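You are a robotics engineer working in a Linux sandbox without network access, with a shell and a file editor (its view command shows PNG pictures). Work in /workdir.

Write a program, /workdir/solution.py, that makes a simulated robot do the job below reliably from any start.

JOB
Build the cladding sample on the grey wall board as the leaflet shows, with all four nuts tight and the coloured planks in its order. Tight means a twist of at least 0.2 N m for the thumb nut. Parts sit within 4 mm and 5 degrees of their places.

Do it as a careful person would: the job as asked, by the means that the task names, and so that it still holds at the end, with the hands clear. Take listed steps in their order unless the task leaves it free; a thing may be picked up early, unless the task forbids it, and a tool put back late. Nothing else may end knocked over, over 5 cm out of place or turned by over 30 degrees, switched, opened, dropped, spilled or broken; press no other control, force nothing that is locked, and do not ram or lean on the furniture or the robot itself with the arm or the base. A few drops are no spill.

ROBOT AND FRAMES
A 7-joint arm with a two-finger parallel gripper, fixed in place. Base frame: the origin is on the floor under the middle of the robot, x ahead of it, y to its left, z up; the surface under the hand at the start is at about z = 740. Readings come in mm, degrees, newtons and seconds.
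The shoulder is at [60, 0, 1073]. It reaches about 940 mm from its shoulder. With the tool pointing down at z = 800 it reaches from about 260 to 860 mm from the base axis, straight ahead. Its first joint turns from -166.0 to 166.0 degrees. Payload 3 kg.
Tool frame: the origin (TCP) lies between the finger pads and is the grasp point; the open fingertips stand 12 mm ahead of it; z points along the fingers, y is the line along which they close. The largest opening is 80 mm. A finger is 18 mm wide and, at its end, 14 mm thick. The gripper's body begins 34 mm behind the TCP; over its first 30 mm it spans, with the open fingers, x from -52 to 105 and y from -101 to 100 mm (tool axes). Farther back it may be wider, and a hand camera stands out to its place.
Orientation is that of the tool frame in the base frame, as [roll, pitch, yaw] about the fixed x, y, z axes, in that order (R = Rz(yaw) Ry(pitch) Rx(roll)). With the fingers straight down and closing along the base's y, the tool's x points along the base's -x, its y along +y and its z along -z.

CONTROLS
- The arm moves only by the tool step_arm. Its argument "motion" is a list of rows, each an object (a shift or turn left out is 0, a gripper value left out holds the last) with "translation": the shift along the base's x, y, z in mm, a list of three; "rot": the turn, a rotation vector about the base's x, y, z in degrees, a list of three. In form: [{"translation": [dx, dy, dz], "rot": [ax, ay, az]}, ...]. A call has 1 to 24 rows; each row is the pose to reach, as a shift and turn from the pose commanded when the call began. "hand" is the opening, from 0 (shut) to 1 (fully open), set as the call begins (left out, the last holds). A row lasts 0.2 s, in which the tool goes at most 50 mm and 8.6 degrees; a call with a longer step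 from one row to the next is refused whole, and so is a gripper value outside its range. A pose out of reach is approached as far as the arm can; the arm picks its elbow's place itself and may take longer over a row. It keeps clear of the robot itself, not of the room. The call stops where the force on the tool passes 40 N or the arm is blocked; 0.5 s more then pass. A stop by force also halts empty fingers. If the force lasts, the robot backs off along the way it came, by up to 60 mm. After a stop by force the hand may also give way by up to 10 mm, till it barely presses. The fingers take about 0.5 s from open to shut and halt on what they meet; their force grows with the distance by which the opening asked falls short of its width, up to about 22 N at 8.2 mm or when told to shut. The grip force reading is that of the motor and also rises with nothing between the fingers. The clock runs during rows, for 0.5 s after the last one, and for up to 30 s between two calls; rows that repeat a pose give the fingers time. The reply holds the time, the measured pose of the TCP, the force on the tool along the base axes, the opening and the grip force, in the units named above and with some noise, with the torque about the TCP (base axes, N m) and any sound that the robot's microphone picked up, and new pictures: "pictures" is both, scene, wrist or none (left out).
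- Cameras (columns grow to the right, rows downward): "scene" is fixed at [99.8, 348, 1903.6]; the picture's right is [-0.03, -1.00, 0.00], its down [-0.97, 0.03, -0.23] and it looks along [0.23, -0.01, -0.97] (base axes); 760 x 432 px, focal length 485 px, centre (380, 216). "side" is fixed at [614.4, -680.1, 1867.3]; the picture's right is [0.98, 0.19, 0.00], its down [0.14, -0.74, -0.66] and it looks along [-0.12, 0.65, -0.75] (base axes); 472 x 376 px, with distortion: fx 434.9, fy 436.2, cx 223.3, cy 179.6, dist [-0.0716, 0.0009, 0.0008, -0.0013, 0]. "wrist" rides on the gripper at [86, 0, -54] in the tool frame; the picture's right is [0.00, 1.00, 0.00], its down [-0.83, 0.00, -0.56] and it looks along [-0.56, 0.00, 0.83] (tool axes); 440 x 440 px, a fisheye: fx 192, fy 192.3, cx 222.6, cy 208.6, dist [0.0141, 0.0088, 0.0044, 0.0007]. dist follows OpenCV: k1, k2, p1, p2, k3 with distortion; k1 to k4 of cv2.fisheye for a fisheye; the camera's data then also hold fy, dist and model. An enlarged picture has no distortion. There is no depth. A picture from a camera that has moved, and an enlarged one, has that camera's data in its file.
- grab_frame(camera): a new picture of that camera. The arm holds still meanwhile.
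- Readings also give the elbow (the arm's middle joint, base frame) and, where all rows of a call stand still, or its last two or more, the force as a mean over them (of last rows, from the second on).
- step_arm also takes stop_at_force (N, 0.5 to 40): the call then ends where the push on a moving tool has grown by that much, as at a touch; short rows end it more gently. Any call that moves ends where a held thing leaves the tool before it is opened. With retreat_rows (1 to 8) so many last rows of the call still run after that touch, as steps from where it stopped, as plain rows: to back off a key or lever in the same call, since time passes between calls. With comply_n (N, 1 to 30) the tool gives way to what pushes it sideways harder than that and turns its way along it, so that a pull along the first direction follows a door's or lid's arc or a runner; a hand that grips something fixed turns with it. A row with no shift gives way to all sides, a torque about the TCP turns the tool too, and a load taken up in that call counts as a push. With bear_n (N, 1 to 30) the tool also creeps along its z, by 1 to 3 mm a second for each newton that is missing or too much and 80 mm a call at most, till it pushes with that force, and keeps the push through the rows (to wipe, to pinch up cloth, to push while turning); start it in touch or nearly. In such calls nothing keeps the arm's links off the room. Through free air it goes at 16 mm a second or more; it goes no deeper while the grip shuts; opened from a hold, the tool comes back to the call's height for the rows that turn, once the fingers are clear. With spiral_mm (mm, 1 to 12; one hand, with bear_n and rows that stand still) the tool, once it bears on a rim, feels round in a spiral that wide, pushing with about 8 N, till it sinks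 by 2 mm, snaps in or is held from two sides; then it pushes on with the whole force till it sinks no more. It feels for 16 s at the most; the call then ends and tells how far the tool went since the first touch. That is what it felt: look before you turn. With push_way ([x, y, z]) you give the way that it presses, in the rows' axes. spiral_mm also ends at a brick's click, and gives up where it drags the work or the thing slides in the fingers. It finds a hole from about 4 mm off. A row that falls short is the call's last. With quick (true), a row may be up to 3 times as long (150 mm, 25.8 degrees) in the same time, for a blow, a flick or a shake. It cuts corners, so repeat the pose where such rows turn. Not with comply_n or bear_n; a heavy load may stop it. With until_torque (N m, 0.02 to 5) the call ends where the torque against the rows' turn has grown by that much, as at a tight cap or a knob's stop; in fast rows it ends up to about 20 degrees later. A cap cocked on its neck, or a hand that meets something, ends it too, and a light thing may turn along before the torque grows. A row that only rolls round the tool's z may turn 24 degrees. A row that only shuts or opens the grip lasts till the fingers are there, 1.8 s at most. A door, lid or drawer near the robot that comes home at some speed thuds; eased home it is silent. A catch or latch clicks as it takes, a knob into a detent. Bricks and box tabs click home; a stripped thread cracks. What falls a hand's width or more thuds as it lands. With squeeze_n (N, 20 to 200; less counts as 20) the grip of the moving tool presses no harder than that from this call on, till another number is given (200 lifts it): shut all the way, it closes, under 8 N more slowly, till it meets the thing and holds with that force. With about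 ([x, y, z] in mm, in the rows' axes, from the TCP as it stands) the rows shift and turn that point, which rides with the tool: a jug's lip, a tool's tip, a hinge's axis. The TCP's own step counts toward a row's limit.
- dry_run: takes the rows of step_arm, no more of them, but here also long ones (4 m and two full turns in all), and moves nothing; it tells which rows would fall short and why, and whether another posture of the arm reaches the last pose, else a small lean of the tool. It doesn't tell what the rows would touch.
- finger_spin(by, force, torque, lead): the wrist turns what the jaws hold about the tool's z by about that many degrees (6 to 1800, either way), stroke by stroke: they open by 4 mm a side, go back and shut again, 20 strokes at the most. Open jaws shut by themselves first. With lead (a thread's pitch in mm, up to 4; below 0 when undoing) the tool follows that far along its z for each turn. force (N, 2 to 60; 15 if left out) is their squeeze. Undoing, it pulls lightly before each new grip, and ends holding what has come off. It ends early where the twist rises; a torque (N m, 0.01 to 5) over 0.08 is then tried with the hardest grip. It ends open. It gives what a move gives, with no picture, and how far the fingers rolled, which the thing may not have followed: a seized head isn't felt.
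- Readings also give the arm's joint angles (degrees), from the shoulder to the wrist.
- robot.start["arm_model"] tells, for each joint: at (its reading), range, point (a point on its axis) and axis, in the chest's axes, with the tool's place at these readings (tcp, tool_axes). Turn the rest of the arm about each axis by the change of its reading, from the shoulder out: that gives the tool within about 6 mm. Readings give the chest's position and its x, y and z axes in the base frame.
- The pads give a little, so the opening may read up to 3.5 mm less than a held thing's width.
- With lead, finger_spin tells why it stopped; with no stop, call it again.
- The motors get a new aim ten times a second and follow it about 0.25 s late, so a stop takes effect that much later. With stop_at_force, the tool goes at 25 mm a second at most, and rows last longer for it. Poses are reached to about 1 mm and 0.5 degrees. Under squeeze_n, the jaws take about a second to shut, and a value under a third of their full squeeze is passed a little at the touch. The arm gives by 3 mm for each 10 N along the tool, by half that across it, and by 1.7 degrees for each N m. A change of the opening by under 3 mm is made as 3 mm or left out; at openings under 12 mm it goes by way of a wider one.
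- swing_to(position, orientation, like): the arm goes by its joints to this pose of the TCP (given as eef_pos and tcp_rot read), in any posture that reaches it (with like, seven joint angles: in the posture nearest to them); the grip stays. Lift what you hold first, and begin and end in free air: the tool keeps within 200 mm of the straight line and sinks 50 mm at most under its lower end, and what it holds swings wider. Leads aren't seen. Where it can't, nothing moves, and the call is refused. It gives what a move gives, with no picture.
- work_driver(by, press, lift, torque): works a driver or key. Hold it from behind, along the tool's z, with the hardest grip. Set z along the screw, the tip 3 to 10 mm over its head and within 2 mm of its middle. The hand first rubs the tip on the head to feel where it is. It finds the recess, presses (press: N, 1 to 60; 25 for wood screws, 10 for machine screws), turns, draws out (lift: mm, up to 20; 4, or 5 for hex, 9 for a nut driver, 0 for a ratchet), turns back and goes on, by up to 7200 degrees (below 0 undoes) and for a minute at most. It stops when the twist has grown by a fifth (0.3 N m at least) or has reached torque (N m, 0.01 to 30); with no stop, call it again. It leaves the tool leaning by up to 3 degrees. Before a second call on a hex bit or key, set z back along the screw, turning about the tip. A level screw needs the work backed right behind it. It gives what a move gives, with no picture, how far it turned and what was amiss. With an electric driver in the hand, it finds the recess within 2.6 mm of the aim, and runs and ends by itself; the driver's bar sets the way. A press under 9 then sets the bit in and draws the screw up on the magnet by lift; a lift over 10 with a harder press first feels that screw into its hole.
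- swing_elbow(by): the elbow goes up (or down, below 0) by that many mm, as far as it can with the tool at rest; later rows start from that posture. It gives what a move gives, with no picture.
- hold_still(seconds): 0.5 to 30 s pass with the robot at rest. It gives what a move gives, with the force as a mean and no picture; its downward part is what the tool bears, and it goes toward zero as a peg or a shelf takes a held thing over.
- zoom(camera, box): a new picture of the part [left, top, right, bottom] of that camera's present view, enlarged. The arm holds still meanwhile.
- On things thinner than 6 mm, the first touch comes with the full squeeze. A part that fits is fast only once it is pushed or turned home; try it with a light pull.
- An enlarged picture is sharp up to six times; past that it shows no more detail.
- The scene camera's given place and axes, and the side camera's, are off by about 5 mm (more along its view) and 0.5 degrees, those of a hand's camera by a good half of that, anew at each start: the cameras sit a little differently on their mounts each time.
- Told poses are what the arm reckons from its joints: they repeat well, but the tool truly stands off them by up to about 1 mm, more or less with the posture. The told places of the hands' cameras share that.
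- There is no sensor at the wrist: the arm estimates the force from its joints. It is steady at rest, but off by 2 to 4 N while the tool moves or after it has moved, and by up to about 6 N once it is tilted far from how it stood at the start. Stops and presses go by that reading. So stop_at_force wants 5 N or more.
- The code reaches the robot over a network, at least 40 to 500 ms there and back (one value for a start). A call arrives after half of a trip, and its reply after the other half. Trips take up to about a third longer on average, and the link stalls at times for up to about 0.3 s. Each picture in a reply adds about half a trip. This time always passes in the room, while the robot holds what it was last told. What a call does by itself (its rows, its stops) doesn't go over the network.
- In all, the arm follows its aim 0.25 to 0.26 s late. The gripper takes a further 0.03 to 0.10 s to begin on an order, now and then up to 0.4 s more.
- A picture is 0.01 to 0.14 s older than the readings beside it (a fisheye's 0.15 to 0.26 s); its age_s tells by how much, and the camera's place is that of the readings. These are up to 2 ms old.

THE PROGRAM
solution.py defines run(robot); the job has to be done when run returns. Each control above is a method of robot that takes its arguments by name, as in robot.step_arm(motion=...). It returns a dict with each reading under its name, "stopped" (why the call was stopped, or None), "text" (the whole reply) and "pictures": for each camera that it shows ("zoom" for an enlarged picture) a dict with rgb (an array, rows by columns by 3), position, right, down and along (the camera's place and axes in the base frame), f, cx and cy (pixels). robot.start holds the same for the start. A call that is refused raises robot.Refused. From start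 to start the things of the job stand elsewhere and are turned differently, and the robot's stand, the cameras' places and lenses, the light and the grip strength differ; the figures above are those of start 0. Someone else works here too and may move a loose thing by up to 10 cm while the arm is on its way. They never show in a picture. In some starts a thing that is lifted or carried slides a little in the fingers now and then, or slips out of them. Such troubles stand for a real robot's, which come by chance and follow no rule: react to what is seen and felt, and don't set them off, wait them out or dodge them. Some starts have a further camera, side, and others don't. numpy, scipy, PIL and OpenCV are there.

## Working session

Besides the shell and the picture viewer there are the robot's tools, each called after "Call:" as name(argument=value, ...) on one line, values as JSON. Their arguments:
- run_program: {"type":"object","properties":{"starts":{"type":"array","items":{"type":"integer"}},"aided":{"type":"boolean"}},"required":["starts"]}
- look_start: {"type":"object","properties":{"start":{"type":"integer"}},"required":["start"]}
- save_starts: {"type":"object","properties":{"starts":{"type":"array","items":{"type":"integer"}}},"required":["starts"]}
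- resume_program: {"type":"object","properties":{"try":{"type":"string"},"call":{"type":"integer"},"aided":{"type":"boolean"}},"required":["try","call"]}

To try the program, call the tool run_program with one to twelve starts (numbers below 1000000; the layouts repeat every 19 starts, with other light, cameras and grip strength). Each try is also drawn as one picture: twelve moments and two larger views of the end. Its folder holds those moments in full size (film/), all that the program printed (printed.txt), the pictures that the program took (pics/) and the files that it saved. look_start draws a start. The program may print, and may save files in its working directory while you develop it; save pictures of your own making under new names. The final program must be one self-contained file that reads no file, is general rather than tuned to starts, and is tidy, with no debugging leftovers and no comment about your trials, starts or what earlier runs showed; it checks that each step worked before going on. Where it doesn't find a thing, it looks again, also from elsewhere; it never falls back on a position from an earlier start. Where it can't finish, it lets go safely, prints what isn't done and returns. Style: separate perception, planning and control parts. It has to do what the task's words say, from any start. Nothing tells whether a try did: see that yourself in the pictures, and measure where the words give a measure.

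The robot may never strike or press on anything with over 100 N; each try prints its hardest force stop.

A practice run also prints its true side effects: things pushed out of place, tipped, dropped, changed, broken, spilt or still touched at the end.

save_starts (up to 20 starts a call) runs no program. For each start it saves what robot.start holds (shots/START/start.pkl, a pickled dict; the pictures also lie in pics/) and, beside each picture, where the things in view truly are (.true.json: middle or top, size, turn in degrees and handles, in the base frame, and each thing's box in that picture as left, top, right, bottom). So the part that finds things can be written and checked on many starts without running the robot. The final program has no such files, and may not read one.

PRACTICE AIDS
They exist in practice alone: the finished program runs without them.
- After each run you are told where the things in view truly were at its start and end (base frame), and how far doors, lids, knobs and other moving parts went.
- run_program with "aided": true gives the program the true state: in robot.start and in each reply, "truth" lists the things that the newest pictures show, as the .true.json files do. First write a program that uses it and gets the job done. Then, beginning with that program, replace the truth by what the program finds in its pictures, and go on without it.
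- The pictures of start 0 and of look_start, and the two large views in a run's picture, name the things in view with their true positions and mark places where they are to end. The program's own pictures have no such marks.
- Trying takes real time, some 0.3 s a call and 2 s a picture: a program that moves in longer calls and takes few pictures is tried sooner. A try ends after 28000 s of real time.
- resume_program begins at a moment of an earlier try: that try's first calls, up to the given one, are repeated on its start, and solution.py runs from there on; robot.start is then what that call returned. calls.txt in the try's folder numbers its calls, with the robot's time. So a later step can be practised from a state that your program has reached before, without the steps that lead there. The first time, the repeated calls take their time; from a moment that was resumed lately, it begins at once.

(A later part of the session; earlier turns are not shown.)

```bash
cd /workdir && wc -l src/*.py dev/*.py && cat src/00_head.py src/10_shapes.py
```

```text
   159 src/00_head.py
   350 src/10_shapes.py
   298 src/20_views.py
   246 src/25_finding.py
   167 src/26_strays.py
   107 src/28_bench.py
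   147 src/30_paths.py
   271 src/35_moves.py
   100 src/36_rescue.py
    38 src/38_seats.py
   171 src/40_arm.py
   238 src/50_survey.py
   246 src/60_handling.py
   118 src/70_job.py
     5 dev/build.py
    28 dev/c1.py
    20 dev/c2.py
    20 dev/c3.py
     8 dev/cat.py
    17 dev/data.py
    54 dev/ex.py
    19 dev/ff.py
    22 dev/fk.py
    20 dev/layouts.py
    38 dev/lib.py
    13 dev/m.py
     9 dev/m1.py
    15 dev/m2.py
    25 dev/m3.py
    50 dev/m4.py
    11 dev/m5.py
    68 dev/meas.py
    40 dev/off.py
    16 dev/ortho0.py
     8 dev/q.py
    25 dev/rs.py
    87 dev/spy.py
     9 dev/sv.py
    26 dev/t1.py
    16 dev/t10.py
     7 dev/t2.py
     9 dev/t3.py
     9 dev/t4.py
    34 dev/t5.py
     9 dev/t6.py
     2 dev/t7.py
    13 dev/t8.py
     6 dev/t9.py
    54 dev/xp.py
  3468 total
"""Builds the cladding sample on the wall board in the order of the leaflet.

Lengths are in mm, angles in degrees, and poses are 4 x 4 matrices in the base frame.
The parts of this file: geometry, shapes, perception, planning, control, and the job itself.
"""
import copy
import functools
import itertools
from collections import namedtuple
from dataclasses import dataclass, field
from functools import cached_property

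import cv2
import numpy as np
from scipy import ndimage
from scipy.optimize import least_squares
from scipy.spatial import ConvexHull
from scipy.spatial.transform import Rotation


# ======================================================================================
# Geometry
# ======================================================================================

ALONG, ACROSS, UP = np.eye(3)


def turn(axis, angle):
    """Pose of a pure turn about the axis 'x', 'y' or 'z'."""
    c, s = np.cos(np.radians(angle)), np.sin(np.radians(angle))
    i, j = {'x': (1, 2), 'y': (2, 0), 'z': (0, 1)}[axis]
    pose = np.eye(4)
    pose[i, i], pose[i, j], pose[j, i], pose[j, j] = c, -s, s, c
    return pose


def shift(x=0.0, y=0.0, z=0.0):
    pose = np.eye(4)
    pose[:3, 3] = x, y, z
    return pose


def flat(x, y, z, yaw):
    return shift(x, y, z) @ turn('z', yaw)


def nudge(values):
    """Pose of a shift and a rotation vector."""
    pose = shift(*values[:3])
    pose[:3, :3] = Rotation.from_rotvec(values[3:], degrees=True).as_matrix()
    return pose


def inverse(pose):
    result = np.eye(4)
    result[:3, :3] = pose[:3, :3].T
    result[:3, 3] = -pose[:3, :3].T @ pose[:3, 3]
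    return result


def transform(pose, points):
    return np.asarray(points, float) @ pose[:3, :3].T + pose[:3, 3]


def about(point, motion):
    """The motion, made about this point in place of the origin."""
    return shift(*point) @ motion @ shift(*-np.asarray(point))


def moved_to(pose, position):
    result = pose.copy()
    result[:3, 3] = position
    return result


def rotation_between(first, second):
    """Rotation vector, in base axes, that takes the first pose's axes to the second's."""
    return Rotation.from_matrix(second[:3, :3] @ first[:3, :3].T).as_rotvec(degrees=True)


def distance(first, second):
    return float(np.linalg.norm(first[:3, 3] - second[:3, 3]))


def angle_between(first, second):
    return float(np.linalg.norm(rotation_between(first, second)))


def bearing(vector):
    return np.degrees(np.arctan2(vector[..., 1], vector[..., 0]))


def direction(angle):
    return np.array([np.cos(np.radians(angle)), np.sin(np.radians(angle)), 0.0])


def wrap(angle, middle=0.0):
    return (angle - middle + 180.0) % 360.0 - 180.0 + middle


def unit(vectors):
    return vectors / np.maximum(np.linalg.norm(vectors, axis=-1, keepdims=True), 1e-9)


def turn_between(first, second):
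    """The least turn that takes one direction to another."""
    axis = np.cross(first, second)
    angle = np.degrees(np.arctan2(np.linalg.norm(axis), first @ second))
    return nudge([0, 0, 0, *angle * unit(axis + (1e-6, 0, 0))])


def sphere(count):
    """Directions spread evenly, from straight up to straight down."""
    heights = 1.0 - (2.0 * np.arange(count) + 1.0) / count
    return np.array([np.sqrt(1.0 - z * z) * direction(137.508 * i) + z * UP
                     for i, z in enumerate(heights)])


def tool_pose(position, yaw, tilt=0.0):
    """Fingers down, the camera looking toward the yaw; a positive tilt raises the camera."""
    return flat(*position, yaw) @ turn('y', 180.0 + tilt)


def tool_yaw(pose):
    return bearing(pose[..., :3, 1]) - 90.0


def block_corners(block):
    return np.array(list(itertools.product(block[0:2], block[2:4], block[4:6])), float)


class Boxes:
    """The blocks (x0, x1, y0, y1, z0, z1) of several things, given as (pose, blocks) pairs."""

    def __init__(self, placed):
        placed = list(placed)
        self.owners = np.repeat(np.arange(len(placed)), [len(blocks) for _, blocks in placed])
        poses = np.array([pose for pose, _ in placed]).reshape(-1, 4, 4)[self.owners]
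        blocks = np.vstack([np.zeros((0, 6))] + [blocks for _, blocks in placed])
        self.axes = poses[:, :3, :3]
        self.halves = (blocks[:, 1::2] - blocks[:, 0::2]) / 2
        middles = blocks[:, 0::2] + self.halves
        self.centres = poses[:, :3, 3] + np.einsum('nij,nj->ni', self.axes, middles)
        self.extents = np.einsum('nij,nj->ni', np.abs(self.axes), self.halves)

    def gap(self, other, enough=30.0):
        """The smallest gap to the other boxes, by separating axes; negative if they overlap."""
        apart = np.abs(self.centres[:, None] - other.centres) - self.extents[:, None] - other.extents
        i, j = np.nonzero(apart.max(2) < enough)
        if not len(i):
            return enough
        mine, theirs = self.axes[i].transpose(0, 2, 1), other.axes[j].transpose(0, 2, 1)
        crossed = np.cross(mine[:, :, None], theirs[:, None, :]).reshape(-1, 9, 3)
        parallel = np.linalg.norm(crossed, axis=2, keepdims=True) < 0.01
        axes = np.concatenate([mine, theirs, np.where(parallel, UP, unit(crossed))], axis=1)
        gaps = (np.abs(axes @ (self.centres[i] - other.centres[j])[:, :, None])
                - np.abs(axes @ self.axes[i]) @ self.halves[i][:, :, None]
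                - np.abs(axes @ other.axes[j]) @ other.halves[j][:, :, None])
        return float(min(gaps.max(1).min(), enough))

# ======================================================================================
# Shapes of the kit's parts and of the hand
# ======================================================================================


class Shape:
    """A part made of blocks (x0, x1, y0, y1, z0, z1) with rounded edges, upright posts
    (x, y, radius, z0, z1, chamfer) and bores (x, y, radius, z0, z1). The hull is the set of
    blocks that stands for it in collision checks."""

    def __init__(self, blocks=(), posts=(), bores=(), hull=None, rounding=0.0, spacing=2.0):
        self.blocks = np.array(blocks, float).reshape(-1, 6)
        self.posts, self.bores = list(posts), list(bores)
        around_posts = [(x - r, x + r, y - r, y + r, z0, z1) for x, y, r, z0, z1, _ in posts]
        solids = np.array(list(blocks) + around_posts, float)
        self.mass_centre = np.average((solids[:, 0::2] + solids[:, 1::2]) / 2, axis=0,
                                      weights=np.prod(solids[:, 1::2] - solids[:, 0::2], axis=1))
        self.hull = solids if hull is None else np.array(hull, float)
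        self.corners = np.vstack([block_corners(block) for block in self.hull])
        self.middle = (self.corners.min(0) + self.corners.max(0)) / 2
        self.radius = np.linalg.norm(self.corners - self.middle, axis=1).max()
        self.rounding, self.spacing = rounding, spacing

    def stray(self, first, second):
        """How far its farthest corner lies apart in two poses."""
        apart = transform(first, self.corners) - transform(second, self.corners)
        return float(np.linalg.norm(apart, axis=1).max())

    @cached_property
    def skin(self):
        """The points on which it can come to rest."""
        points = np.vstack([self._fixed_edges[0], *map(block_corners, self.blocks)])
        return points[ConvexHull(points).vertices]

    def fills(self, points, grow=0.0):
        """Which points lie in the shape, taken without its bores and hollows."""
        if len(self.blocks):
            return blocks_hold(self.hull, points, grow)
        return np.any([(np.linalg.norm(points[:, :2] - (x, y), axis=1) < radius + grow)
                       & (points[:, 2] > z0 - grow) & (points[:, 2] <= z1 + grow)
                       for x, y, radius, z0, z1, _ in self.posts], axis=0)

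    @cached_property
    def _fixed_edges(self):
        """Points on the creases and rims: place, tangent, and the normals of the two faces
        that meet there (zero where the edge is not rounded)."""
        rows = []
        quadrants = np.array([(-1, -1), (-1, 1), (1, -1), (1, 1)])
        for block, axis in itertools.product(self.blocks, range(3)):
            low, high = block[0::2], block[1::2]
            count = int((high[axis] - low[axis]) / self.spacing)
            along, one, other = np.roll(np.eye(3), -axis, axis=0)
            steps = low[axis] + (high[axis] - low[axis]) * (np.arange(count) + 0.5) / max(count, 1)
            for a, b in itertools.product((low, high), repeat=2):
                line = steps[:, None] * along + a * one + b * other
                filled = np.array([blocks_hold(self.blocks, line + 0.2 * (i * one + j * other))
                                   for i, j in quadrants]).T
                for point, around in zip(line, filled):
                    if around.sum() % 2:
                        i, j = -quadrants[around.argmax()] * (around.sum() == 1)
                        rows.append((point, along, i * one, j * other))
        rims = [(x, y, r, z) for x, y, r, z0, z1 in self.bores for z in (z0, z1)]
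        for x, y, r, z0, z1, chamfer in self.posts:
            rims += [(x, y, r, z0), (x, y, r - chamfer, z1)]
        for x, y, radius, z in rims:
            count = max(10, int(4 * np.pi * radius / self.spacing))
            for out in (direction(360.0 * i / count) for i in range(count)):
                rows.append(((x, y, z) + radius * out, np.cross(UP, out), 0 * UP, 0 * UP))
        rows = np.array(rows)
        _, first = np.unique(np.round(rows[:, 0], 1), axis=0, return_index=True)
        return rows[np.sort(first)].transpose(1, 0, 2)

    def outline(self, eye):
        """The edge points that an eye (in the part's frame) sees, with their tangents."""
        points, tangents, one, other = self._fixed_edges
        a, b = (((eye - points) * normal).sum(1, keepdims=True) for normal in (one, other))
        facing = unit(np.where(a * b > 0, one + other, np.abs(b) * one + np.abs(a) * other))
        points, tangents = [points], [tangents]
        inward = [self.rounding * (facing - one - other)]
        for x, y, radius, z0, z1, chamfer in self.posts:
            toward = eye - (x, y, eye[2])
            spread = np.degrees(np.arccos(min(1.0, radius / max(np.linalg.norm(toward), 1e-6))))
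            heights = np.arange(z0 + 1.0, z1 - 0.9 - 1.5 * chamfer, self.spacing / 2)
            for side in (-spread, spread):
                foot = (x, y, 0.0) + radius * direction(bearing(toward) + side)
                points.append(foot + heights[:, None] * UP)
                tangents.append(np.tile(UP, (len(heights), 1)))
                inward.append(np.zeros((len(heights), 3)))
        points, tangents, inward = np.vstack(points), np.vstack(tangents), np.vstack(inward)
        seen = ~self.hides(points, eye)
        return (points + inward)[seen], tangents[seen]

    def hides(self, points, eye):
        hidden = blocks_hide(self.blocks, points, eye)
        ray = eye - points
        rise = np.where(np.abs(ray[:, 2]) < 1e-6, 1e-6, ray[:, 2])
        for x, y, radius, z0, z1, chamfer in self.posts:
            faces = np.array([[z0 + 0.1], [z1 - 0.1 - 1.5 * chamfer]])
            ends = np.clip((faces - points[:, 2]) / rise, 0.0, 1.0)
            offset = points[:, :2] - (x, y)
            nearest = -(offset * ray[:, :2]).sum(1) / np.maximum((ray[:, :2] ** 2).sum(1), 1e-9)
            nearest = np.clip(nearest, ends.min(0), ends.max(0))
            miss = np.linalg.norm(offset + nearest[:, None] * ray[:, :2], axis=1)
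            hidden |= (ends[0] != ends[1]) & (miss < radius - 0.1)
        return hidden


class Group:
    """Shapes, given as (pose, shape) pairs, that move as one and hide each other."""

    def __init__(self, members):
        self.members = list(members)
        self.corners = np.vstack([transform(pose, shape.corners) for pose, shape in self.members])
        self.middle = self.corners.mean(0)
        self.radius = np.linalg.norm(self.corners - self.middle, axis=1).max()

    def outline(self, eye):
        all_points, all_tangents = [], []
        for index, (pose, shape) in enumerate(self.members):
            points, tangents = shape.outline(transform(inverse(pose), eye))
            points, tangents = transform(pose, points), tangents @ pose[:3, :3].T
            for other_pose, other in self.members[:index] + self.members[index + 1:]:
                back = inverse(other_pose)
                seen = ~other.hides(transform(back, points), transform(back, eye))
                points, tangents = points[seen], tangents[seen]
            all_points.append(points)
            all_tangents.append(tangents)
        return np.vstack(all_points), np.vstack(all_tangents)


def blocks_hold(blocks, points, grow=0.0):
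    points = points[:, None, :]
    return ((points > blocks[:, 0::2] - grow) & (points < blocks[:, 1::2] + grow)).all(2).any(1)


def blocks_hide(blocks, points, eye, grow=-0.05):
    """Which of the points an eye cannot see for the blocks."""
    ray = (eye - points)[:, None, :]
    ray = np.where(np.abs(ray) < 1e-6, 1e-6, ray)
    low = (blocks[:, 0::2] - grow - points[:, None, :]) / ray
    high = (blocks[:, 1::2] + grow - points[:, None, :]) / ray
    enter = np.maximum(np.minimum(low, high).max(2), 0.0)
    leave = np.minimum(np.maximum(low, high).min(2), 1.0)
    return (enter < leave).any(1)


def _notched(length, notches, width):
    """The stretches of an edge of this length that lie between its notches."""
    cuts = sorted(side * x + half for x in notches for side in (-1, 1)
                  for half in (-width / 2, width / 2))
    cuts = [-length / 2] + cuts + [length / 2]
    return list(zip(cuts[0::2], cuts[1::2]))


@functools.cache
def _slab(width):
    return Shape(blocks=[(-130, 130, -width / 2, width / 2, 0, 40)],
                 bores=[(i * 55, 0, 4, 0, 40) for i in (-1, 1)])


def shape_in_grip(held, opening):
    """The soft slab is squeezed to the fingers' opening all along its length."""
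    squeezed = held.kind is SLABS and abs(held.pose[1, 1]) > 0.9
    return _slab(round(2 * opening) / 2) if squeezed else held.kind.shape


TABLE_Z = 740.0
FULL_OPENING, FINGER_TIP = 80.0, 12.0
CORNERS = [(-1, 1), (1, 1), (-1, -1), (1, -1)]
STUD_X, STUD_Y, STUD_HEIGHT, STUD_PITCH = 90.0, 98.0, 24.0, 1.25
BOARD_THICKNESS = 20.0
BRACKET_PIN = (0.0, -30.5, 40.0)
PLANK_PLACES = (-99.0, -33.0, 33.0, 99.0)

# The board's frame lies in its top face; every other part's lies under its middle.
BOARD = Shape(
    blocks=[(-150, 150, -125, 125, -BOARD_THICKNESS, 0)],
    posts=[(i * STUD_X, j * STUD_Y, 4, 0, STUD_HEIGHT, 1.2) for i, j in CORNERS]
    + [(i * STUD_X, j * 73, 3, 0, 17, 1.0) for i, j in CORNERS]
    + [(i * 55, 0, 3, 0, 34, 1.0) for i in (-1, 1)],
    rounding=1.0)
PAD = Shape(
    blocks=[(-20, 20, -29, 29, 0, 10)],
    bores=[(0, 9, 4.4, 0, 10), (0, -16, 3.5, 0, 10)],
    rounding=0.8)
BRACKET = Shape(
    blocks=[(-20, 20, -15.5, 42.5, 0, 4), (-20, 20, -19.5, -15.5, 0, 40),
            (-20, 20, -42.5, -19.5, 36, 40)],
    posts=[(0, -30.5, 3, 40, 49, 1.0)],
    bores=[(0, 22.5, 4.3, 0, 4), (0, -2.5, 3.3, 0, 4)],
    rounding=0.8)
NUT = Shape(
    posts=[(0, 0, 8, 0, 6, 0), (0, 0, 13.5, 6, 17, 0)],
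    bores=[(0, 0, 4.3, 0, 17)],
    hull=[(-13, 13, -13, 13, 0, 17)])
SLAB = _slab(52.0)
RAIL = Shape(
    blocks=[(-140, 140, -11, 11, 0, 3)]
    + [(-140, 140, y, y + 3, 3, 14) for y in (-11, 8)]
    + [(x0, x1, y, y + 3, 14, 24) for y in (-11, 8)
       for x0, x1 in _notched(280, (10.5, 55.5, 76.5, 121.5), 5.4)],
    bores=[(i * 90, 0, 4, 0, 3) for i in (-1, 1)],
    hull=[(-140, 140, -11, 11, 0, 24)])
PLANK = Shape(
    blocks=[(-75, 75, -24, 24, 17, 20)]
    + [(-75, 75, y, y + 3, 4, 17) for y in (-24, 21)]
    + [(x0, x1, y, y + 3, 0, 4) for y in (-24, 21) for x0, x1 in _notched(150, (45,), 26)],
    hull=[(-75, 75, -24, 24, 0, 20)])

# The leaflet's frame lies under the middle of its lower edge, with y up the leaning sheet.
LEAFLET = Shape(blocks=[(-213, 213, 0, 305, -2, 0)], hull=[(-216, 216, -3, 310, -260, 2)],
                spacing=4.0)
LEAFLET_LEAN = turn('x', 60.0)
DRAWING_MIDDLE, DRAWING_HALF = np.array([153.0, 67.0, 0.0]), np.array([45.5, 38.0, 0.0])


@dataclass(eq=False)
class Kind:
    """A kind of part. It looks the same in so many turns about its z, and also upside down if it
    is two-faced. On its way down it meets its pins or notches at the entry height over its seat.
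    A pinch is a point of the upright part for the fingertips, the bearing along which they close,
    the width there, and how much worse it is than the best pinch. The holds serve when it lies
    any other way: a point, the closing line and the width. A press is a point on which the fingers
    can bear to drag it. On a soft part they close only by its give; on others they are told to shut."""

    name: str
    shape: Shape
    paint: str
    count: int = 1
    turns: int = 2
    two_faced: bool = False
    entry: float = 0.0
    pinches: tuple = ()
    holds: tuple = ()
    presses: tuple = ()
    give: float = 0.0


def _pinches_along(offsets, height, width):
    return [((side * x, 0, height), 90, width, 2.0 * x / offsets[-1])
            for x in offsets for side in ((-1, 1) if x else (1,))]


def _holds(line, width, xs, ys, zs):
    return [(point, line, width) for point in itertools.product(xs, ys, zs)]


WALL_BOARD = Kind('wall board', BOARD, 'grey')
PADS = Kind(
    'pad', PAD, 'blue', count=4, turns=1, two_faced=True, entry=24.0,
    pinches=[((0, 0, 9), 0, 40, 0.0), ((0, -14, 9), 0, 40, 0.5), ((0, 14, 9), 0, 40, 0.5),
             ((0, 0, 9), 90, 58, 0.7), ((0, 0, 12), 0, 40, 1.5)],
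    holds=_holds(ALONG, 40, [0], [0, -20, 20], [5, 9]) + _holds(ACROSS, 58, [0, -13, 13], [0], [5, 9])
    + _holds(UP, 10, [0, -13, 13], [0, -21, 21], [5]),
    presses=list(itertools.product((-7, 0, 7), (-15, 0, 15), (10,))))
BRACKETS = Kind(
    'bracket', BRACKET, 'grey', count=4, turns=1, entry=14.0,
    pinches=[((0, -19, 28), 0, 40, 0.0), ((0, -31, 37), 0, 40, 2.0)]
    + [((0, -30.5, 48), yaw, 6, 6.0) for yaw in range(0, 180, 15)],
    holds=_holds(ALONG, 40, [0], [-17.5], [6, 20, 32]) + _holds(ALONG, 40, [0], [-31], [38])
    + _holds(ALONG, 40, [0], [0, 17, 33], [2]) + _holds(ACROSS, 4, [-13, 13], [-17.5], [15, 20, 25])
    + _holds(ACROSS, 62, [-12, 0, 12], [11.5], [2]) + _holds(ACROSS, 27, [-12, 0, 12], [-29], [38])
    + _holds(UP, 4, [-12, 12], [12, 33], [2]),
    presses=list(itertools.product((-7, 0, 7), (12, 22, 32), (4,))))
NUTS = Kind(
    'thumb nut', NUT, 'brass', count=4, turns=12,
    pinches=[((0, 0, 15), yaw, 27, 0.0) for yaw in range(0, 180, 30)],
    holds=[((0, 0, 11.5), direction(yaw), 27) for yaw in range(0, 180, 15)] + [((0, 0, 8.5), UP, 17)],
    presses=[(0, 0, 17)])
SLABS = Kind(
    'slab', SLAB, 'yellow', two_faced=True, entry=34.0, give=7.0,
    pinches=_pinches_along((0, 25, 60, 100), 28, 52),
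    holds=_holds(ACROSS, 52, [0, -30, 30, -85, 85], [0], [26])
    + _holds(UP, 40, [0, -30, 30, -85, 85], [-8, 8], [20]),
    presses=list(itertools.product((-85, -25, 25, 85), (-13, 0, 13), (40,))))
RAILS = Kind(
    'rail', RAIL, 'grey', count=2, entry=9.0,
    pinches=_pinches_along((0, 33, 66, 105, 128), 17, 22),
    holds=_holds(ACROSS, 22, [0, -33, 33, -66, 66, -100, 100], [0], [10, 16])
    + _holds(UP, 24, [0, -33, 33, -66, 66, -100, 100], [-3, 3], [12]))
PLANKS = [Kind(
    f'{paint} plank', PLANK, paint, entry=14.0,
    pinches=_pinches_along((0, 20, 45, 62), 17, 48),
    holds=_holds(ACROSS, 48, [0, -25, 25, -62, 62], [0], [8, 15])
    + _holds(UP, 20, [0, -20, 20, -66, 66], [-15, 15], [10]),
    presses=list(itertools.product((-50, -25, 0, 25, 50), (-8, 0, 8), (20,))))
    for paint in ('white', 'green', 'red', 'black')]
KIT = [SLABS, *PLANKS, RAILS, BRACKETS, PADS, NUTS]


@dataclass(eq=False)
class Part:
    """A part at a pose, with how well it matched and the pixels per mm it was seen at."""

    kind: Kind
    pose: np.ndarray
    match: float = 1.0
    detail: float = 0.0

    @property
    def solid(self):
        return self.pose, self.kind.shape.hull

    @property
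    def middle(self):
        return transform(self.pose, self.kind.shape.middle)

    @property
    def is_upright(self):
        return self.pose[2, 2] > 0.9999

    @property
    def stands(self):
        """Whether it is upright on the table, as the parts are laid out."""
        return self.is_upright and abs(self.pose[2, 3] - TABLE_Z) < 0.1

    def overlaps(self, other):
        return Boxes([self.solid]).gap(Boxes([other.solid])) < -2.0


def finger_blocks(opening):
    """The two fingers in the tool frame, as steps that thicken toward the hand."""
    steps = [(9.0, 14.0, -4, FINGER_TIP), (9.5, 16.5, -10, -4), (10.0, 20.0, -17, -10),
             (10.5, 26.5, -34, -17)]
    half = opening / 2
    return np.array([(-x, x, *sorted((side * half, side * (half + thickness))), z0, z1)
                     for side in (-1, 1) for x, thickness, z0, z1 in steps])


class FingerMarks:
    """The crisp edges of the two black finger pads, in the tool frame."""

    middle = np.zeros(3)

    def __init__(self, opening):
        lines = [((8.3, 2.0, 10.1), (8.3, 8.5, 10.1)), ((8.3, 9.5, -4.0), (8.3, 9.5, 8.6)),
                 ((-8.3, 2.0, -5.5), (-8.3, 7.0, -5.5)), ((-7.3, 8.05, -5.5), (5.3, 8.05, -5.5))]
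        lines = np.array(lines) + (0, opening / 2, 0)
        lines = np.vstack([lines, lines * (1, -1, 1)])
        self.points = np.vstack([np.linspace(start, end, 10) for start, end in lines])
        self.tangents = np.repeat(unit(lines[:, 1] - lines[:, 0]), 10, axis=0)

    def outline(self, eye):
        return self.points, self.tangents


PALM = np.array([(-22, 22, -102, 102, -42, -34), (-32, 32, -103, 103, -100, -42)], float)
HAND_BODY = np.vstack([PALM, (-58, 108, -60, 60, -110, -41), (-60, 60, -60, 60, -290, -100)])
```

```bash
cd /workdir && cat src/40_arm.py src/50_survey.py
```

```text
# ======================================================================================
# Control: the arm, the gripper and the cameras
# ======================================================================================

ROWS_PER_CALL = 24
LEAST_SQUEEZE = 2.0
MOST_ROLL = 15.0


class Setback(Exception):
    """A step went wrong in a way that a fresh look and another try may mend."""


class Mislaid(Setback):
    """A part has come to lie somewhere near the given pose, in whatever way."""

    def __init__(self, message, part):
        super().__init__(message)
        self.part = part


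class Arm:
    """Moves the tool, keeps the latest readings, and takes calibrated pictures. Its poses are
    those of the fingers, which stand off the told tool frame by the calibrated offset. The
    part that it holds, if any, is posed in the tool frame."""

    def __init__(self, robot):
        self.robot = robot
        self.offset = np.eye(4)
        self._read(robot.start)
        self.aim = self.pose
        self.held = None
        picture = robot.grab_frame(camera='wrist')['pictures']['wrist']
        self.lens = Lens(picture)
        self.mount = inverse(self.pose) @ told_camera(picture)

    def _read(self, reply):
        self.reply = reply
        told = shift(*reply['eef_pos'])
        told[:3, :3] = Rotation.from_euler('xyz', reply['tcp_rot'], degrees=True).as_matrix()
        self.pose = told @ self.offset
        self.width, self.squeeze = reply['gripper_width'], reply['gripper_force']
        self.joints = np.array(reply['joint angles'])
        return reply['stopped']

    def correct_camera(self, correction):
        self.mount = self.mount @ correction

    def correct_fingers(self, offset):
        self.offset, self.pose, self.aim = (p @ offset for p in (self.offset, self.pose, self.aim))
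        self.mount = inverse(offset) @ self.mount

    @property
    def hand(self):
        return Hand(self.width, self.held)

    def follow(self, poses, opening=None, **options):
        """Goes through the poses, one per row. Gives the reason if it was stopped."""
        if opening is not None:
            options['hand'] = float(np.clip(opening / FULL_OPENING, 0.0, 1.0))
        back = inverse(self.offset)
        for first in range(0, len(poses), ROWS_PER_CALL):
            chunk, width = poses[first:first + ROWS_PER_CALL], self.width
            rows = [{'translation': (pose @ back - self.aim @ back)[:3, 3].tolist(),
                     'rot': rotation_between(self.aim, pose).tolist()} for pose in chunk]
            stopped = self._read(self.robot.step_arm(motion=rows, **options))
            if stopped and "row's line" in stopped:
                self.aim = nearest_on_path([self.aim] + chunk, self.pose)
            else:
                self.aim = self.pose if stopped or 'bear_n' in options else chunk[-1]
            if self.held and (self.width < 0.4 * width or self.squeeze < LEAST_SQUEEZE):
                part, self.held = Part(self.held.kind, self.pose @ self.held.pose), None
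                raise Mislaid(f'the {part.kind.name} slipped out of the fingers', part)
            if stopped:
                return stopped
        return None

    def move(self, target, step=40.0, **options):
        """A straight move, with at most step mm per row."""
        return self.follow(between(self.aim, target, step), **options)

    def travel(self, corners, step=40.0, **options):
        """Goes through free air, pausing at each corner."""
        poses = [pose for start, end in zip([self.aim] + corners, corners)
                 for pose in between(start, end, step) + [end]]
        stopped = self.follow(poses, **options)
        self.trim(1.0 if distance(self.pose, self.aim) + angle_between(self.pose, self.aim) > 3.0 else 0.3)
        return stopped

    @property
    def is_contorted(self):
        return abs(self.joints[2]) > 70.0 or abs(self.joints[4]) > 80.0

    def ease(self):
        """Long moves roll the upper arm and swing the elbow aside. Undoes that in steps so small
        that the tool keeps its place."""
        lean, roll = np.abs(self.joints[1:3])
        if roll > MOST_ROLL and not self.is_contorted:
            for steps_left in range(int(roll * np.sqrt(lean) / 85.0) + 1, 0, -1):
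                self.swing_to(self.aim, 1.0 / steps_left)
            self.trim()

    def swing_to(self, pose, part=1.0):
        """Goes to the pose by the joints, and by this part toward the posture with the elbow up."""
        told, (_, lean, _, elbow, _, wrist, _) = pose @ inverse(self.offset), self.joints
        easy = bearing(told[:3, 3] - SHOULDER), lean, 0.0, elbow, 0.0, wrist, -twist_of(told)
        angles = Rotation.from_matrix(told[:3, :3]).as_euler('xyz', degrees=True)
        like = self.joints + part * (easy - self.joints)
        try:
            reply = self.robot.swing_to(position=told[:3, 3].tolist(), orientation=angles.tolist(),
                                        like=like.tolist())
        except self.robot.Refused:
            return
        stopped = self._read(reply)
        self.aim = self.pose if stopped else pose

    def trim(self, part=1.0):
        """Makes later moves allow for this part of what the tool stands off its aim by."""
        error = part * np.r_[(self.pose - self.aim)[:3, 3], rotation_between(self.aim, self.pose)]
        self.aim = moved_to(nudge(error) @ self.aim, self.aim[:3, 3] + error[:3])

    def settle(self, target):
        """Works off the last tenths of a mm by which the fingers stand to one side of the target."""
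        across = target[:3, 1]
        for _ in range(5):
            error = (self.pose - target)[:3, 3] @ across
            if abs(error) < 0.2:
                return
            self.follow([shift(*-0.5 * error * across) @ self.aim])

    def search_hole(self):
        """Bears down and feels round in a small spiral until the tool sinks."""
        self.follow([self.aim] * 3, bear_n=9.0, spiral_mm=2.5, push_way=[0.0, 0.0, -1.0])

    def feel(self, target, force, step=5.0):
        """A slow straight move that ends at a touch. As the force is only estimated, a touch
        counts when a second push gets no farther. Gives whether there was one."""
        for _ in range(6):
            before = self.pose
            if not self.move(target, step, stop_at_force=force):
                return False
            if distance(before, self.pose) < 1.5:
                break
        return True

    def set_opening(self, opening):
        self.held = None
        self.follow([self.aim] * 3, opening)

    def look(self, points=None, border=8.0):
        """A wrist picture: the whole of it, or enlarged so that it just shows the points."""
        box = None if points is None else self._box_around(points, border)
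        if box is None:
            picture = self.robot.grab_frame(camera='wrist')['pictures']['wrist']
        else:
            picture = self.robot.zoom(camera='wrist', box=box)['pictures']['zoom']
        hand = np.vstack([PALM, finger_blocks(self.width) + (-1.5, 1.5, -0.5, 0.5, 0, 0.5)])
        return View(picture, self.pose @ self.mount, [(self.pose, hand)], self.pose)

    def _box_around(self, points, border):
        """The part of the picture to enlarge, or None if that would show no more detail."""
        pixels = self.lens.pixels(transform(inverse(self.pose @ self.mount), points))
        pixels = np.clip(pixels, 0, self.lens.size)
        low, high = pixels.min(0) - border, pixels.max(0) + border
        size = max((high - low).max(), 100.0)
        if size > 0.6 * self.lens.size[0]:
            return None
        corner = np.clip((low + high - size) / 2, 0, self.lens.size - size)
        return [float(value) for value in np.floor([*corner, *(corner + size)])]


# ======================================================================================
# Control: getting about, and looking the bench over
# ======================================================================================

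# Twist of the hand, its height, and how far the camera stands back from the board's middle.
CALIBRATION_STANCES = [(-90, 960, 30), (-45, 900, 60), (0, 980, 60), (0, 880, 90), (45, 900, 60),
                       (90, 960, 30), (160, 950, -60)]
# Spots over the table (see Table.spot), and the hand's turn from looking toward the back.
LOOKOUTS = [(-0.56, -0.25, 0), (0.56, -0.25, 0), (0.0, -0.45, 0), (0.5, 0.2, -45), (-0.5, 0.2, 45),
            (-0.6, -0.6, 60), (0.6, -0.6, -60), (0.0, -0.2, 180)]
LEAST_SUPPORT = 0.42
NEAR_LEVEL = (4.0, 4.0, 0.5, 0.0, 0.0, 1.0)


class Unfinished(Exception):
    """The job cannot go on."""


class Scout:
    """Takes the hand about without touching anything, and keeps the bench's model up to date."""

    def __init__(self, arm):
        self.arm = arm
        self.bench = None

    def go(self, target, opening=None):
        """Goes round all that is known to be in the way. An empty hand takes the given opening."""
        arm, bench = self.arm, self.bench
        opening = None if arm.held else opening
        hand = Hand(max(arm.width, opening or 0.0), arm.held)
        corners = plan_route(arm.aim, target, hand, bench.obstacles(), bench.hub)
        if corners is None:
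            raise Setback('there is no clear way for the hand')
        stopped = arm.travel(corners, 30.0 if arm.held else 42.0, opening=opening)
        if stopped or distance(arm.pose, target) > 6.0 or angle_between(arm.pose, target) > 3.0:
            raise Setback(f'the hand did not get there ({stopped or "out of reach"})')
        arm.ease()

    def go_near(self, pose, opening=FULL_OPENING):
        hand = Hand(opening, self.arm.held)
        self.go(vantage(pose, hand, self.bench.obstacles(), self.bench.hub), opening)

    def lookout(self, x, y, turned):
        table = self.bench.table
        self.go_near(tool_pose(table.spot(x, y, 300.0), bearing(table.pose[:3, 1]) + turned))
        return self.arm.look()

    def open_up(self):
        """Finds the table, the board and the leaflet, calibrates the hand's camera, and finds
        the parts. Gives the order of the planks."""
        views = [self._face_table()]
        self._find_board_and_leaflet(views)
        correction = self._calibrate()
        for view in views:
            view.camera = view.camera @ correction
        order = self._read_leaflet()
        self._measure_table(views)
        for view in views:
            self.bench.take_in(view)
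        self.search(LOOKOUTS[2:])
        return order

    def search(self, lookouts=LOOKOUTS, kinds=KIT):
        """Looks from one place after another until no part of these kinds is missing."""
        for spot in lookouts:
            if set(kinds) & set(self.bench.missing()):
                self.bench.take_in(self.lookout(*spot))

    def _face_table(self):
        """Brings the hand high over the table's middle, shifting it before turning it, as a
        wall may be near. Gives the picture from there."""
        arm = self.arm
        arm.travel([raised(arm.aim, HIGHEST - arm.aim[2, 3])], opening=FULL_OPENING)
        views = [arm.look()]
        for _ in range(3):
            table = find_table(views)
            if table is None:
                raise Unfinished('the table is not in view')
            self.bench = Bench(table)
            hub = tool_pose((*self.bench.hub[:2], HIGHEST), bearing(self.bench.hub - SHOULDER))
            if distance(arm.aim, hub) < 60.0 and angle_between(arm.aim, hub) < 10.0:
                break
            arm.travel([moved_to(arm.aim, hub[:3, 3]), hub])
            arm.ease()
            views.append(arm.look())
        return views[-1]

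    def _find_board_and_leaflet(self, views):
        """Looks beyond the table's edges too, as large things may hide where it goes on."""
        bench = self.bench
        for spot in LOOKOUTS[2:] + LOOKOUTS[:2]:
            region = Table(bench.table.pose, bench.table.half + 400.0)
            if bench.board is None:
                boards = find_parts(Overhead(views[-1]), region, [WALL_BOARD])
                bench.board = self._facing_robot(boards[0].pose) if boards else None
            if bench.leaflet is None:
                bench.leaflet = find_leaflet(Overhead(views[-1], bench.screens(), radius=600.0), region)
            if bench.board is not None and bench.leaflet is not None:
                bench.table = find_table(views, bench.footprints())
                return
            views.append(self.lookout(*spot))
            bench.table = find_table(views) or bench.table
        raise Unfinished('the board or the leaflet was not found')

    def _measure_table(self, views):
        """Looks at both ends of the table, and again farther out if it proves longer."""
        bench = self.bench
        for _ in range(3):
            views += [self.lookout(*spot) for spot in LOOKOUTS[:2]]
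            before, bench.table = bench.table, find_table(views, bench.footprints())
            if bench.table.half[0] < before.half[0] + 80.0:
                break
        bench.table.walls = [(0, 1)] + [(side, 0) for side in (-1, 1)
                                        if not is_open_side(views, bench.table, side)]

    def _facing_robot(self, board):
        """The board is the same either way round; its x is taken to run to the robot's right."""
        rightward = board[:3, 0] @ self.bench.table.pose[:3, 0] > 0
        return board if rightward else board @ turn('z', 180.0)

    def _calibrate(self):
        arm, bench = self.arm, self.bench
        for _ in range(3):
            middle = bench.board[:3, 3]
            away, views = bearing(middle - SHOULDER), []
            for twist, height, back in CALIBRATION_STANCES:
                spot = middle + (86.0 - back) * direction(away + twist) - 30.0 * direction(away)
                self.go_near(tool_pose((*spot[:2], height), away + twist))
                views.append(arm.look(transform(bench.board, BOARD.corners)))
            correction, board = calibrate_camera(views, bench.board)
            if min(fit_pose([view], BOARD, board, (0, 0, 0, 0, 0, 0.01)).support for view in views) > 0.55:
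                break
            self.relocate_board()
        else:
            raise Unfinished("the hand's camera could not be calibrated")
        bench.board = board
        arm.correct_camera(correction)
        for back in (130.0, 80.0, 180.0):
            spot = middle - back * direction(away)
            self.go_near(tool_pose((*spot[:2], TABLE_Z + 110.0), away), 40.0)
            fit = locate_fingers(arm.look(transform(arm.pose, FingerMarks(arm.width).points)), arm.width)
            if fit.support > 0.75:
                arm.correct_fingers(fit.pose)
                break
        return correction

    def _read_leaflet(self):
        bench = self.bench
        for back, aside in ((230.0, 0.0), (190.0, 100.0), (260.0, -60.0)):
            foot = bench.leaflet @ inverse(LEAFLET_LEAN)
            self.go_near(foot @ tool_pose((aside, -back + 70.0, 230.0), 90.0, -12.0))
            sheet = block_corners((-230, 230, -10, 200, 0, 0))
            view = self.arm.look(transform(bench.leaflet, sheet))
            aligned = align_leaflet(view, bench.leaflet)
            slip = (inverse(bench.leaflet) @ aligned)[0, 3]
            fit = fit_pose([view], LEAFLET, bench.leaflet @ shift(x=slip), slack=3.0)
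            order = read_order(view, align_leaflet(view, fit.pose))
            if order:
                bench.leaflet = fit.pose
                return order
        raise Unfinished('the order of the planks could not be read from the leaflet')

    def relocate_board(self):
        """Finds the board again, with all that is on it, after it has been moved."""
        bench, assembly = self.bench, self.bench.assembly()
        for spot in LOOKOUTS[2:]:
            view = self.lookout(*spot)
            guess = locate_near(view, assembly, bench.board, 120.0, 30.0)
            fit = fit_pose([view], assembly, locate_near(view, assembly, guess, 20.0, 6.0), slack=3.0)
            if fit.support > 0.6:
                bench.board = fit.pose
                return
        raise Unfinished('the board was lost from view')

    def look_round(self, point):
        """Whole and enlarged pictures of what lies about this point, from several sides."""
        arm, pairs = self.arm, []
        away = bearing(point - SHOULDER)
        for twist in sorted((-70.0, 10.0, 90.0, 150.0), key=lambda angle: abs(angle - twist_of(arm.aim))):
            spot = point + 10.0 * direction(away + twist)
            self.go_near(tool_pose((*spot[:2], TABLE_Z + 190.0), away + twist))
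            pairs.append((arm.look(), arm.look(point + block_corners((-90, 90, -90, 90, 0, 40)))))
        return pairs

    def inspect(self, part):
        """Looks closely at a loose part under the hand, and at its neighbours. Gives the part
        as it now lies, or None if it is not there."""
        arm, bench = self.arm, self.bench
        bench.take_in(arm.look())
        near = [other for other in bench.of_kind(part.kind) if np.linalg.norm(other.middle - part.middle) < 25.0]
        if not near:
            return None
        part = near[0]
        view = arm.look(transform(part.pose, part.kind.shape.corners), border=14.0)
        screens = bench.screens() + [other.solid for other in bench.loose if other is not part]
        fit = refine(view, part.kind, part.pose, 6.0, screens)
        if fit.support < LEAST_SUPPORT:
            bench.loose.remove(part)
            return None
        part.pose, part.detail = fit.pose, view.scale(part.middle)
        return part

    def sight_board(self, view, screens):
        """The board's pose as this view shows it, with the error that the arm has here; or None."""
        bench, assembly = self.bench, self.bench.assembly()
        fit = fit_pose([view], assembly, bench.board, NEAR_LEVEL, screens=screens)
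        if fit.support < 0.6:
            guess = locate_near(view, assembly, bench.board, 16.0, 5.0, screens)
            other = fit_pose([view], assembly, guess, NEAR_LEVEL, screens=screens, slack=2.5)
            fit = other if other.support > fit.support + 0.05 else fit
        if fit.support < LEAST_SUPPORT:
            return None
        bench.board = raised(fit.pose, TABLE_Z + BOARD_THICKNESS - fit.pose[2, 3])
        return fit.pose

    def look_at_seat(self, kind, seat):
        """A close view of a seat on the board, and of the part in the hand."""
        arm = self.arm
        corners = kind.shape.corners
        around = transform(self.bench.board @ seat, np.vstack([corners, grid(45.0, 45.0)]))
        held = transform(arm.pose @ arm.held.pose, corners) if arm.held else around
        return arm.look(np.vstack([around, held]))

    def measure_on_board(self, parts, freedom):
        """Fits of the parts (posed in the board's frame, the first one under the hand) to a close
        view, given in the board's frame."""
        bench = self.bench
        view = self.look_at_seat(parts[0].kind, parts[0].pose)
        solids = {part: (bench.board @ part.pose, part.kind.shape.hull) for part in parts + bench.fitted}
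        board = self.sight_board(view, [solids[part] for part in parts if part not in bench.fitted])
        if board is None:
            raise Setback('the board is not where it was')
        fits = [fit_pose([view], part.kind.shape, board @ part.pose, freedom, board, slack=2.5,
                         screens=[solid for other, solid in solids.items() if other is not part])
                for part in parts]
        return [fit._replace(pose=inverse(board) @ fit.pose) for fit in fits]
```

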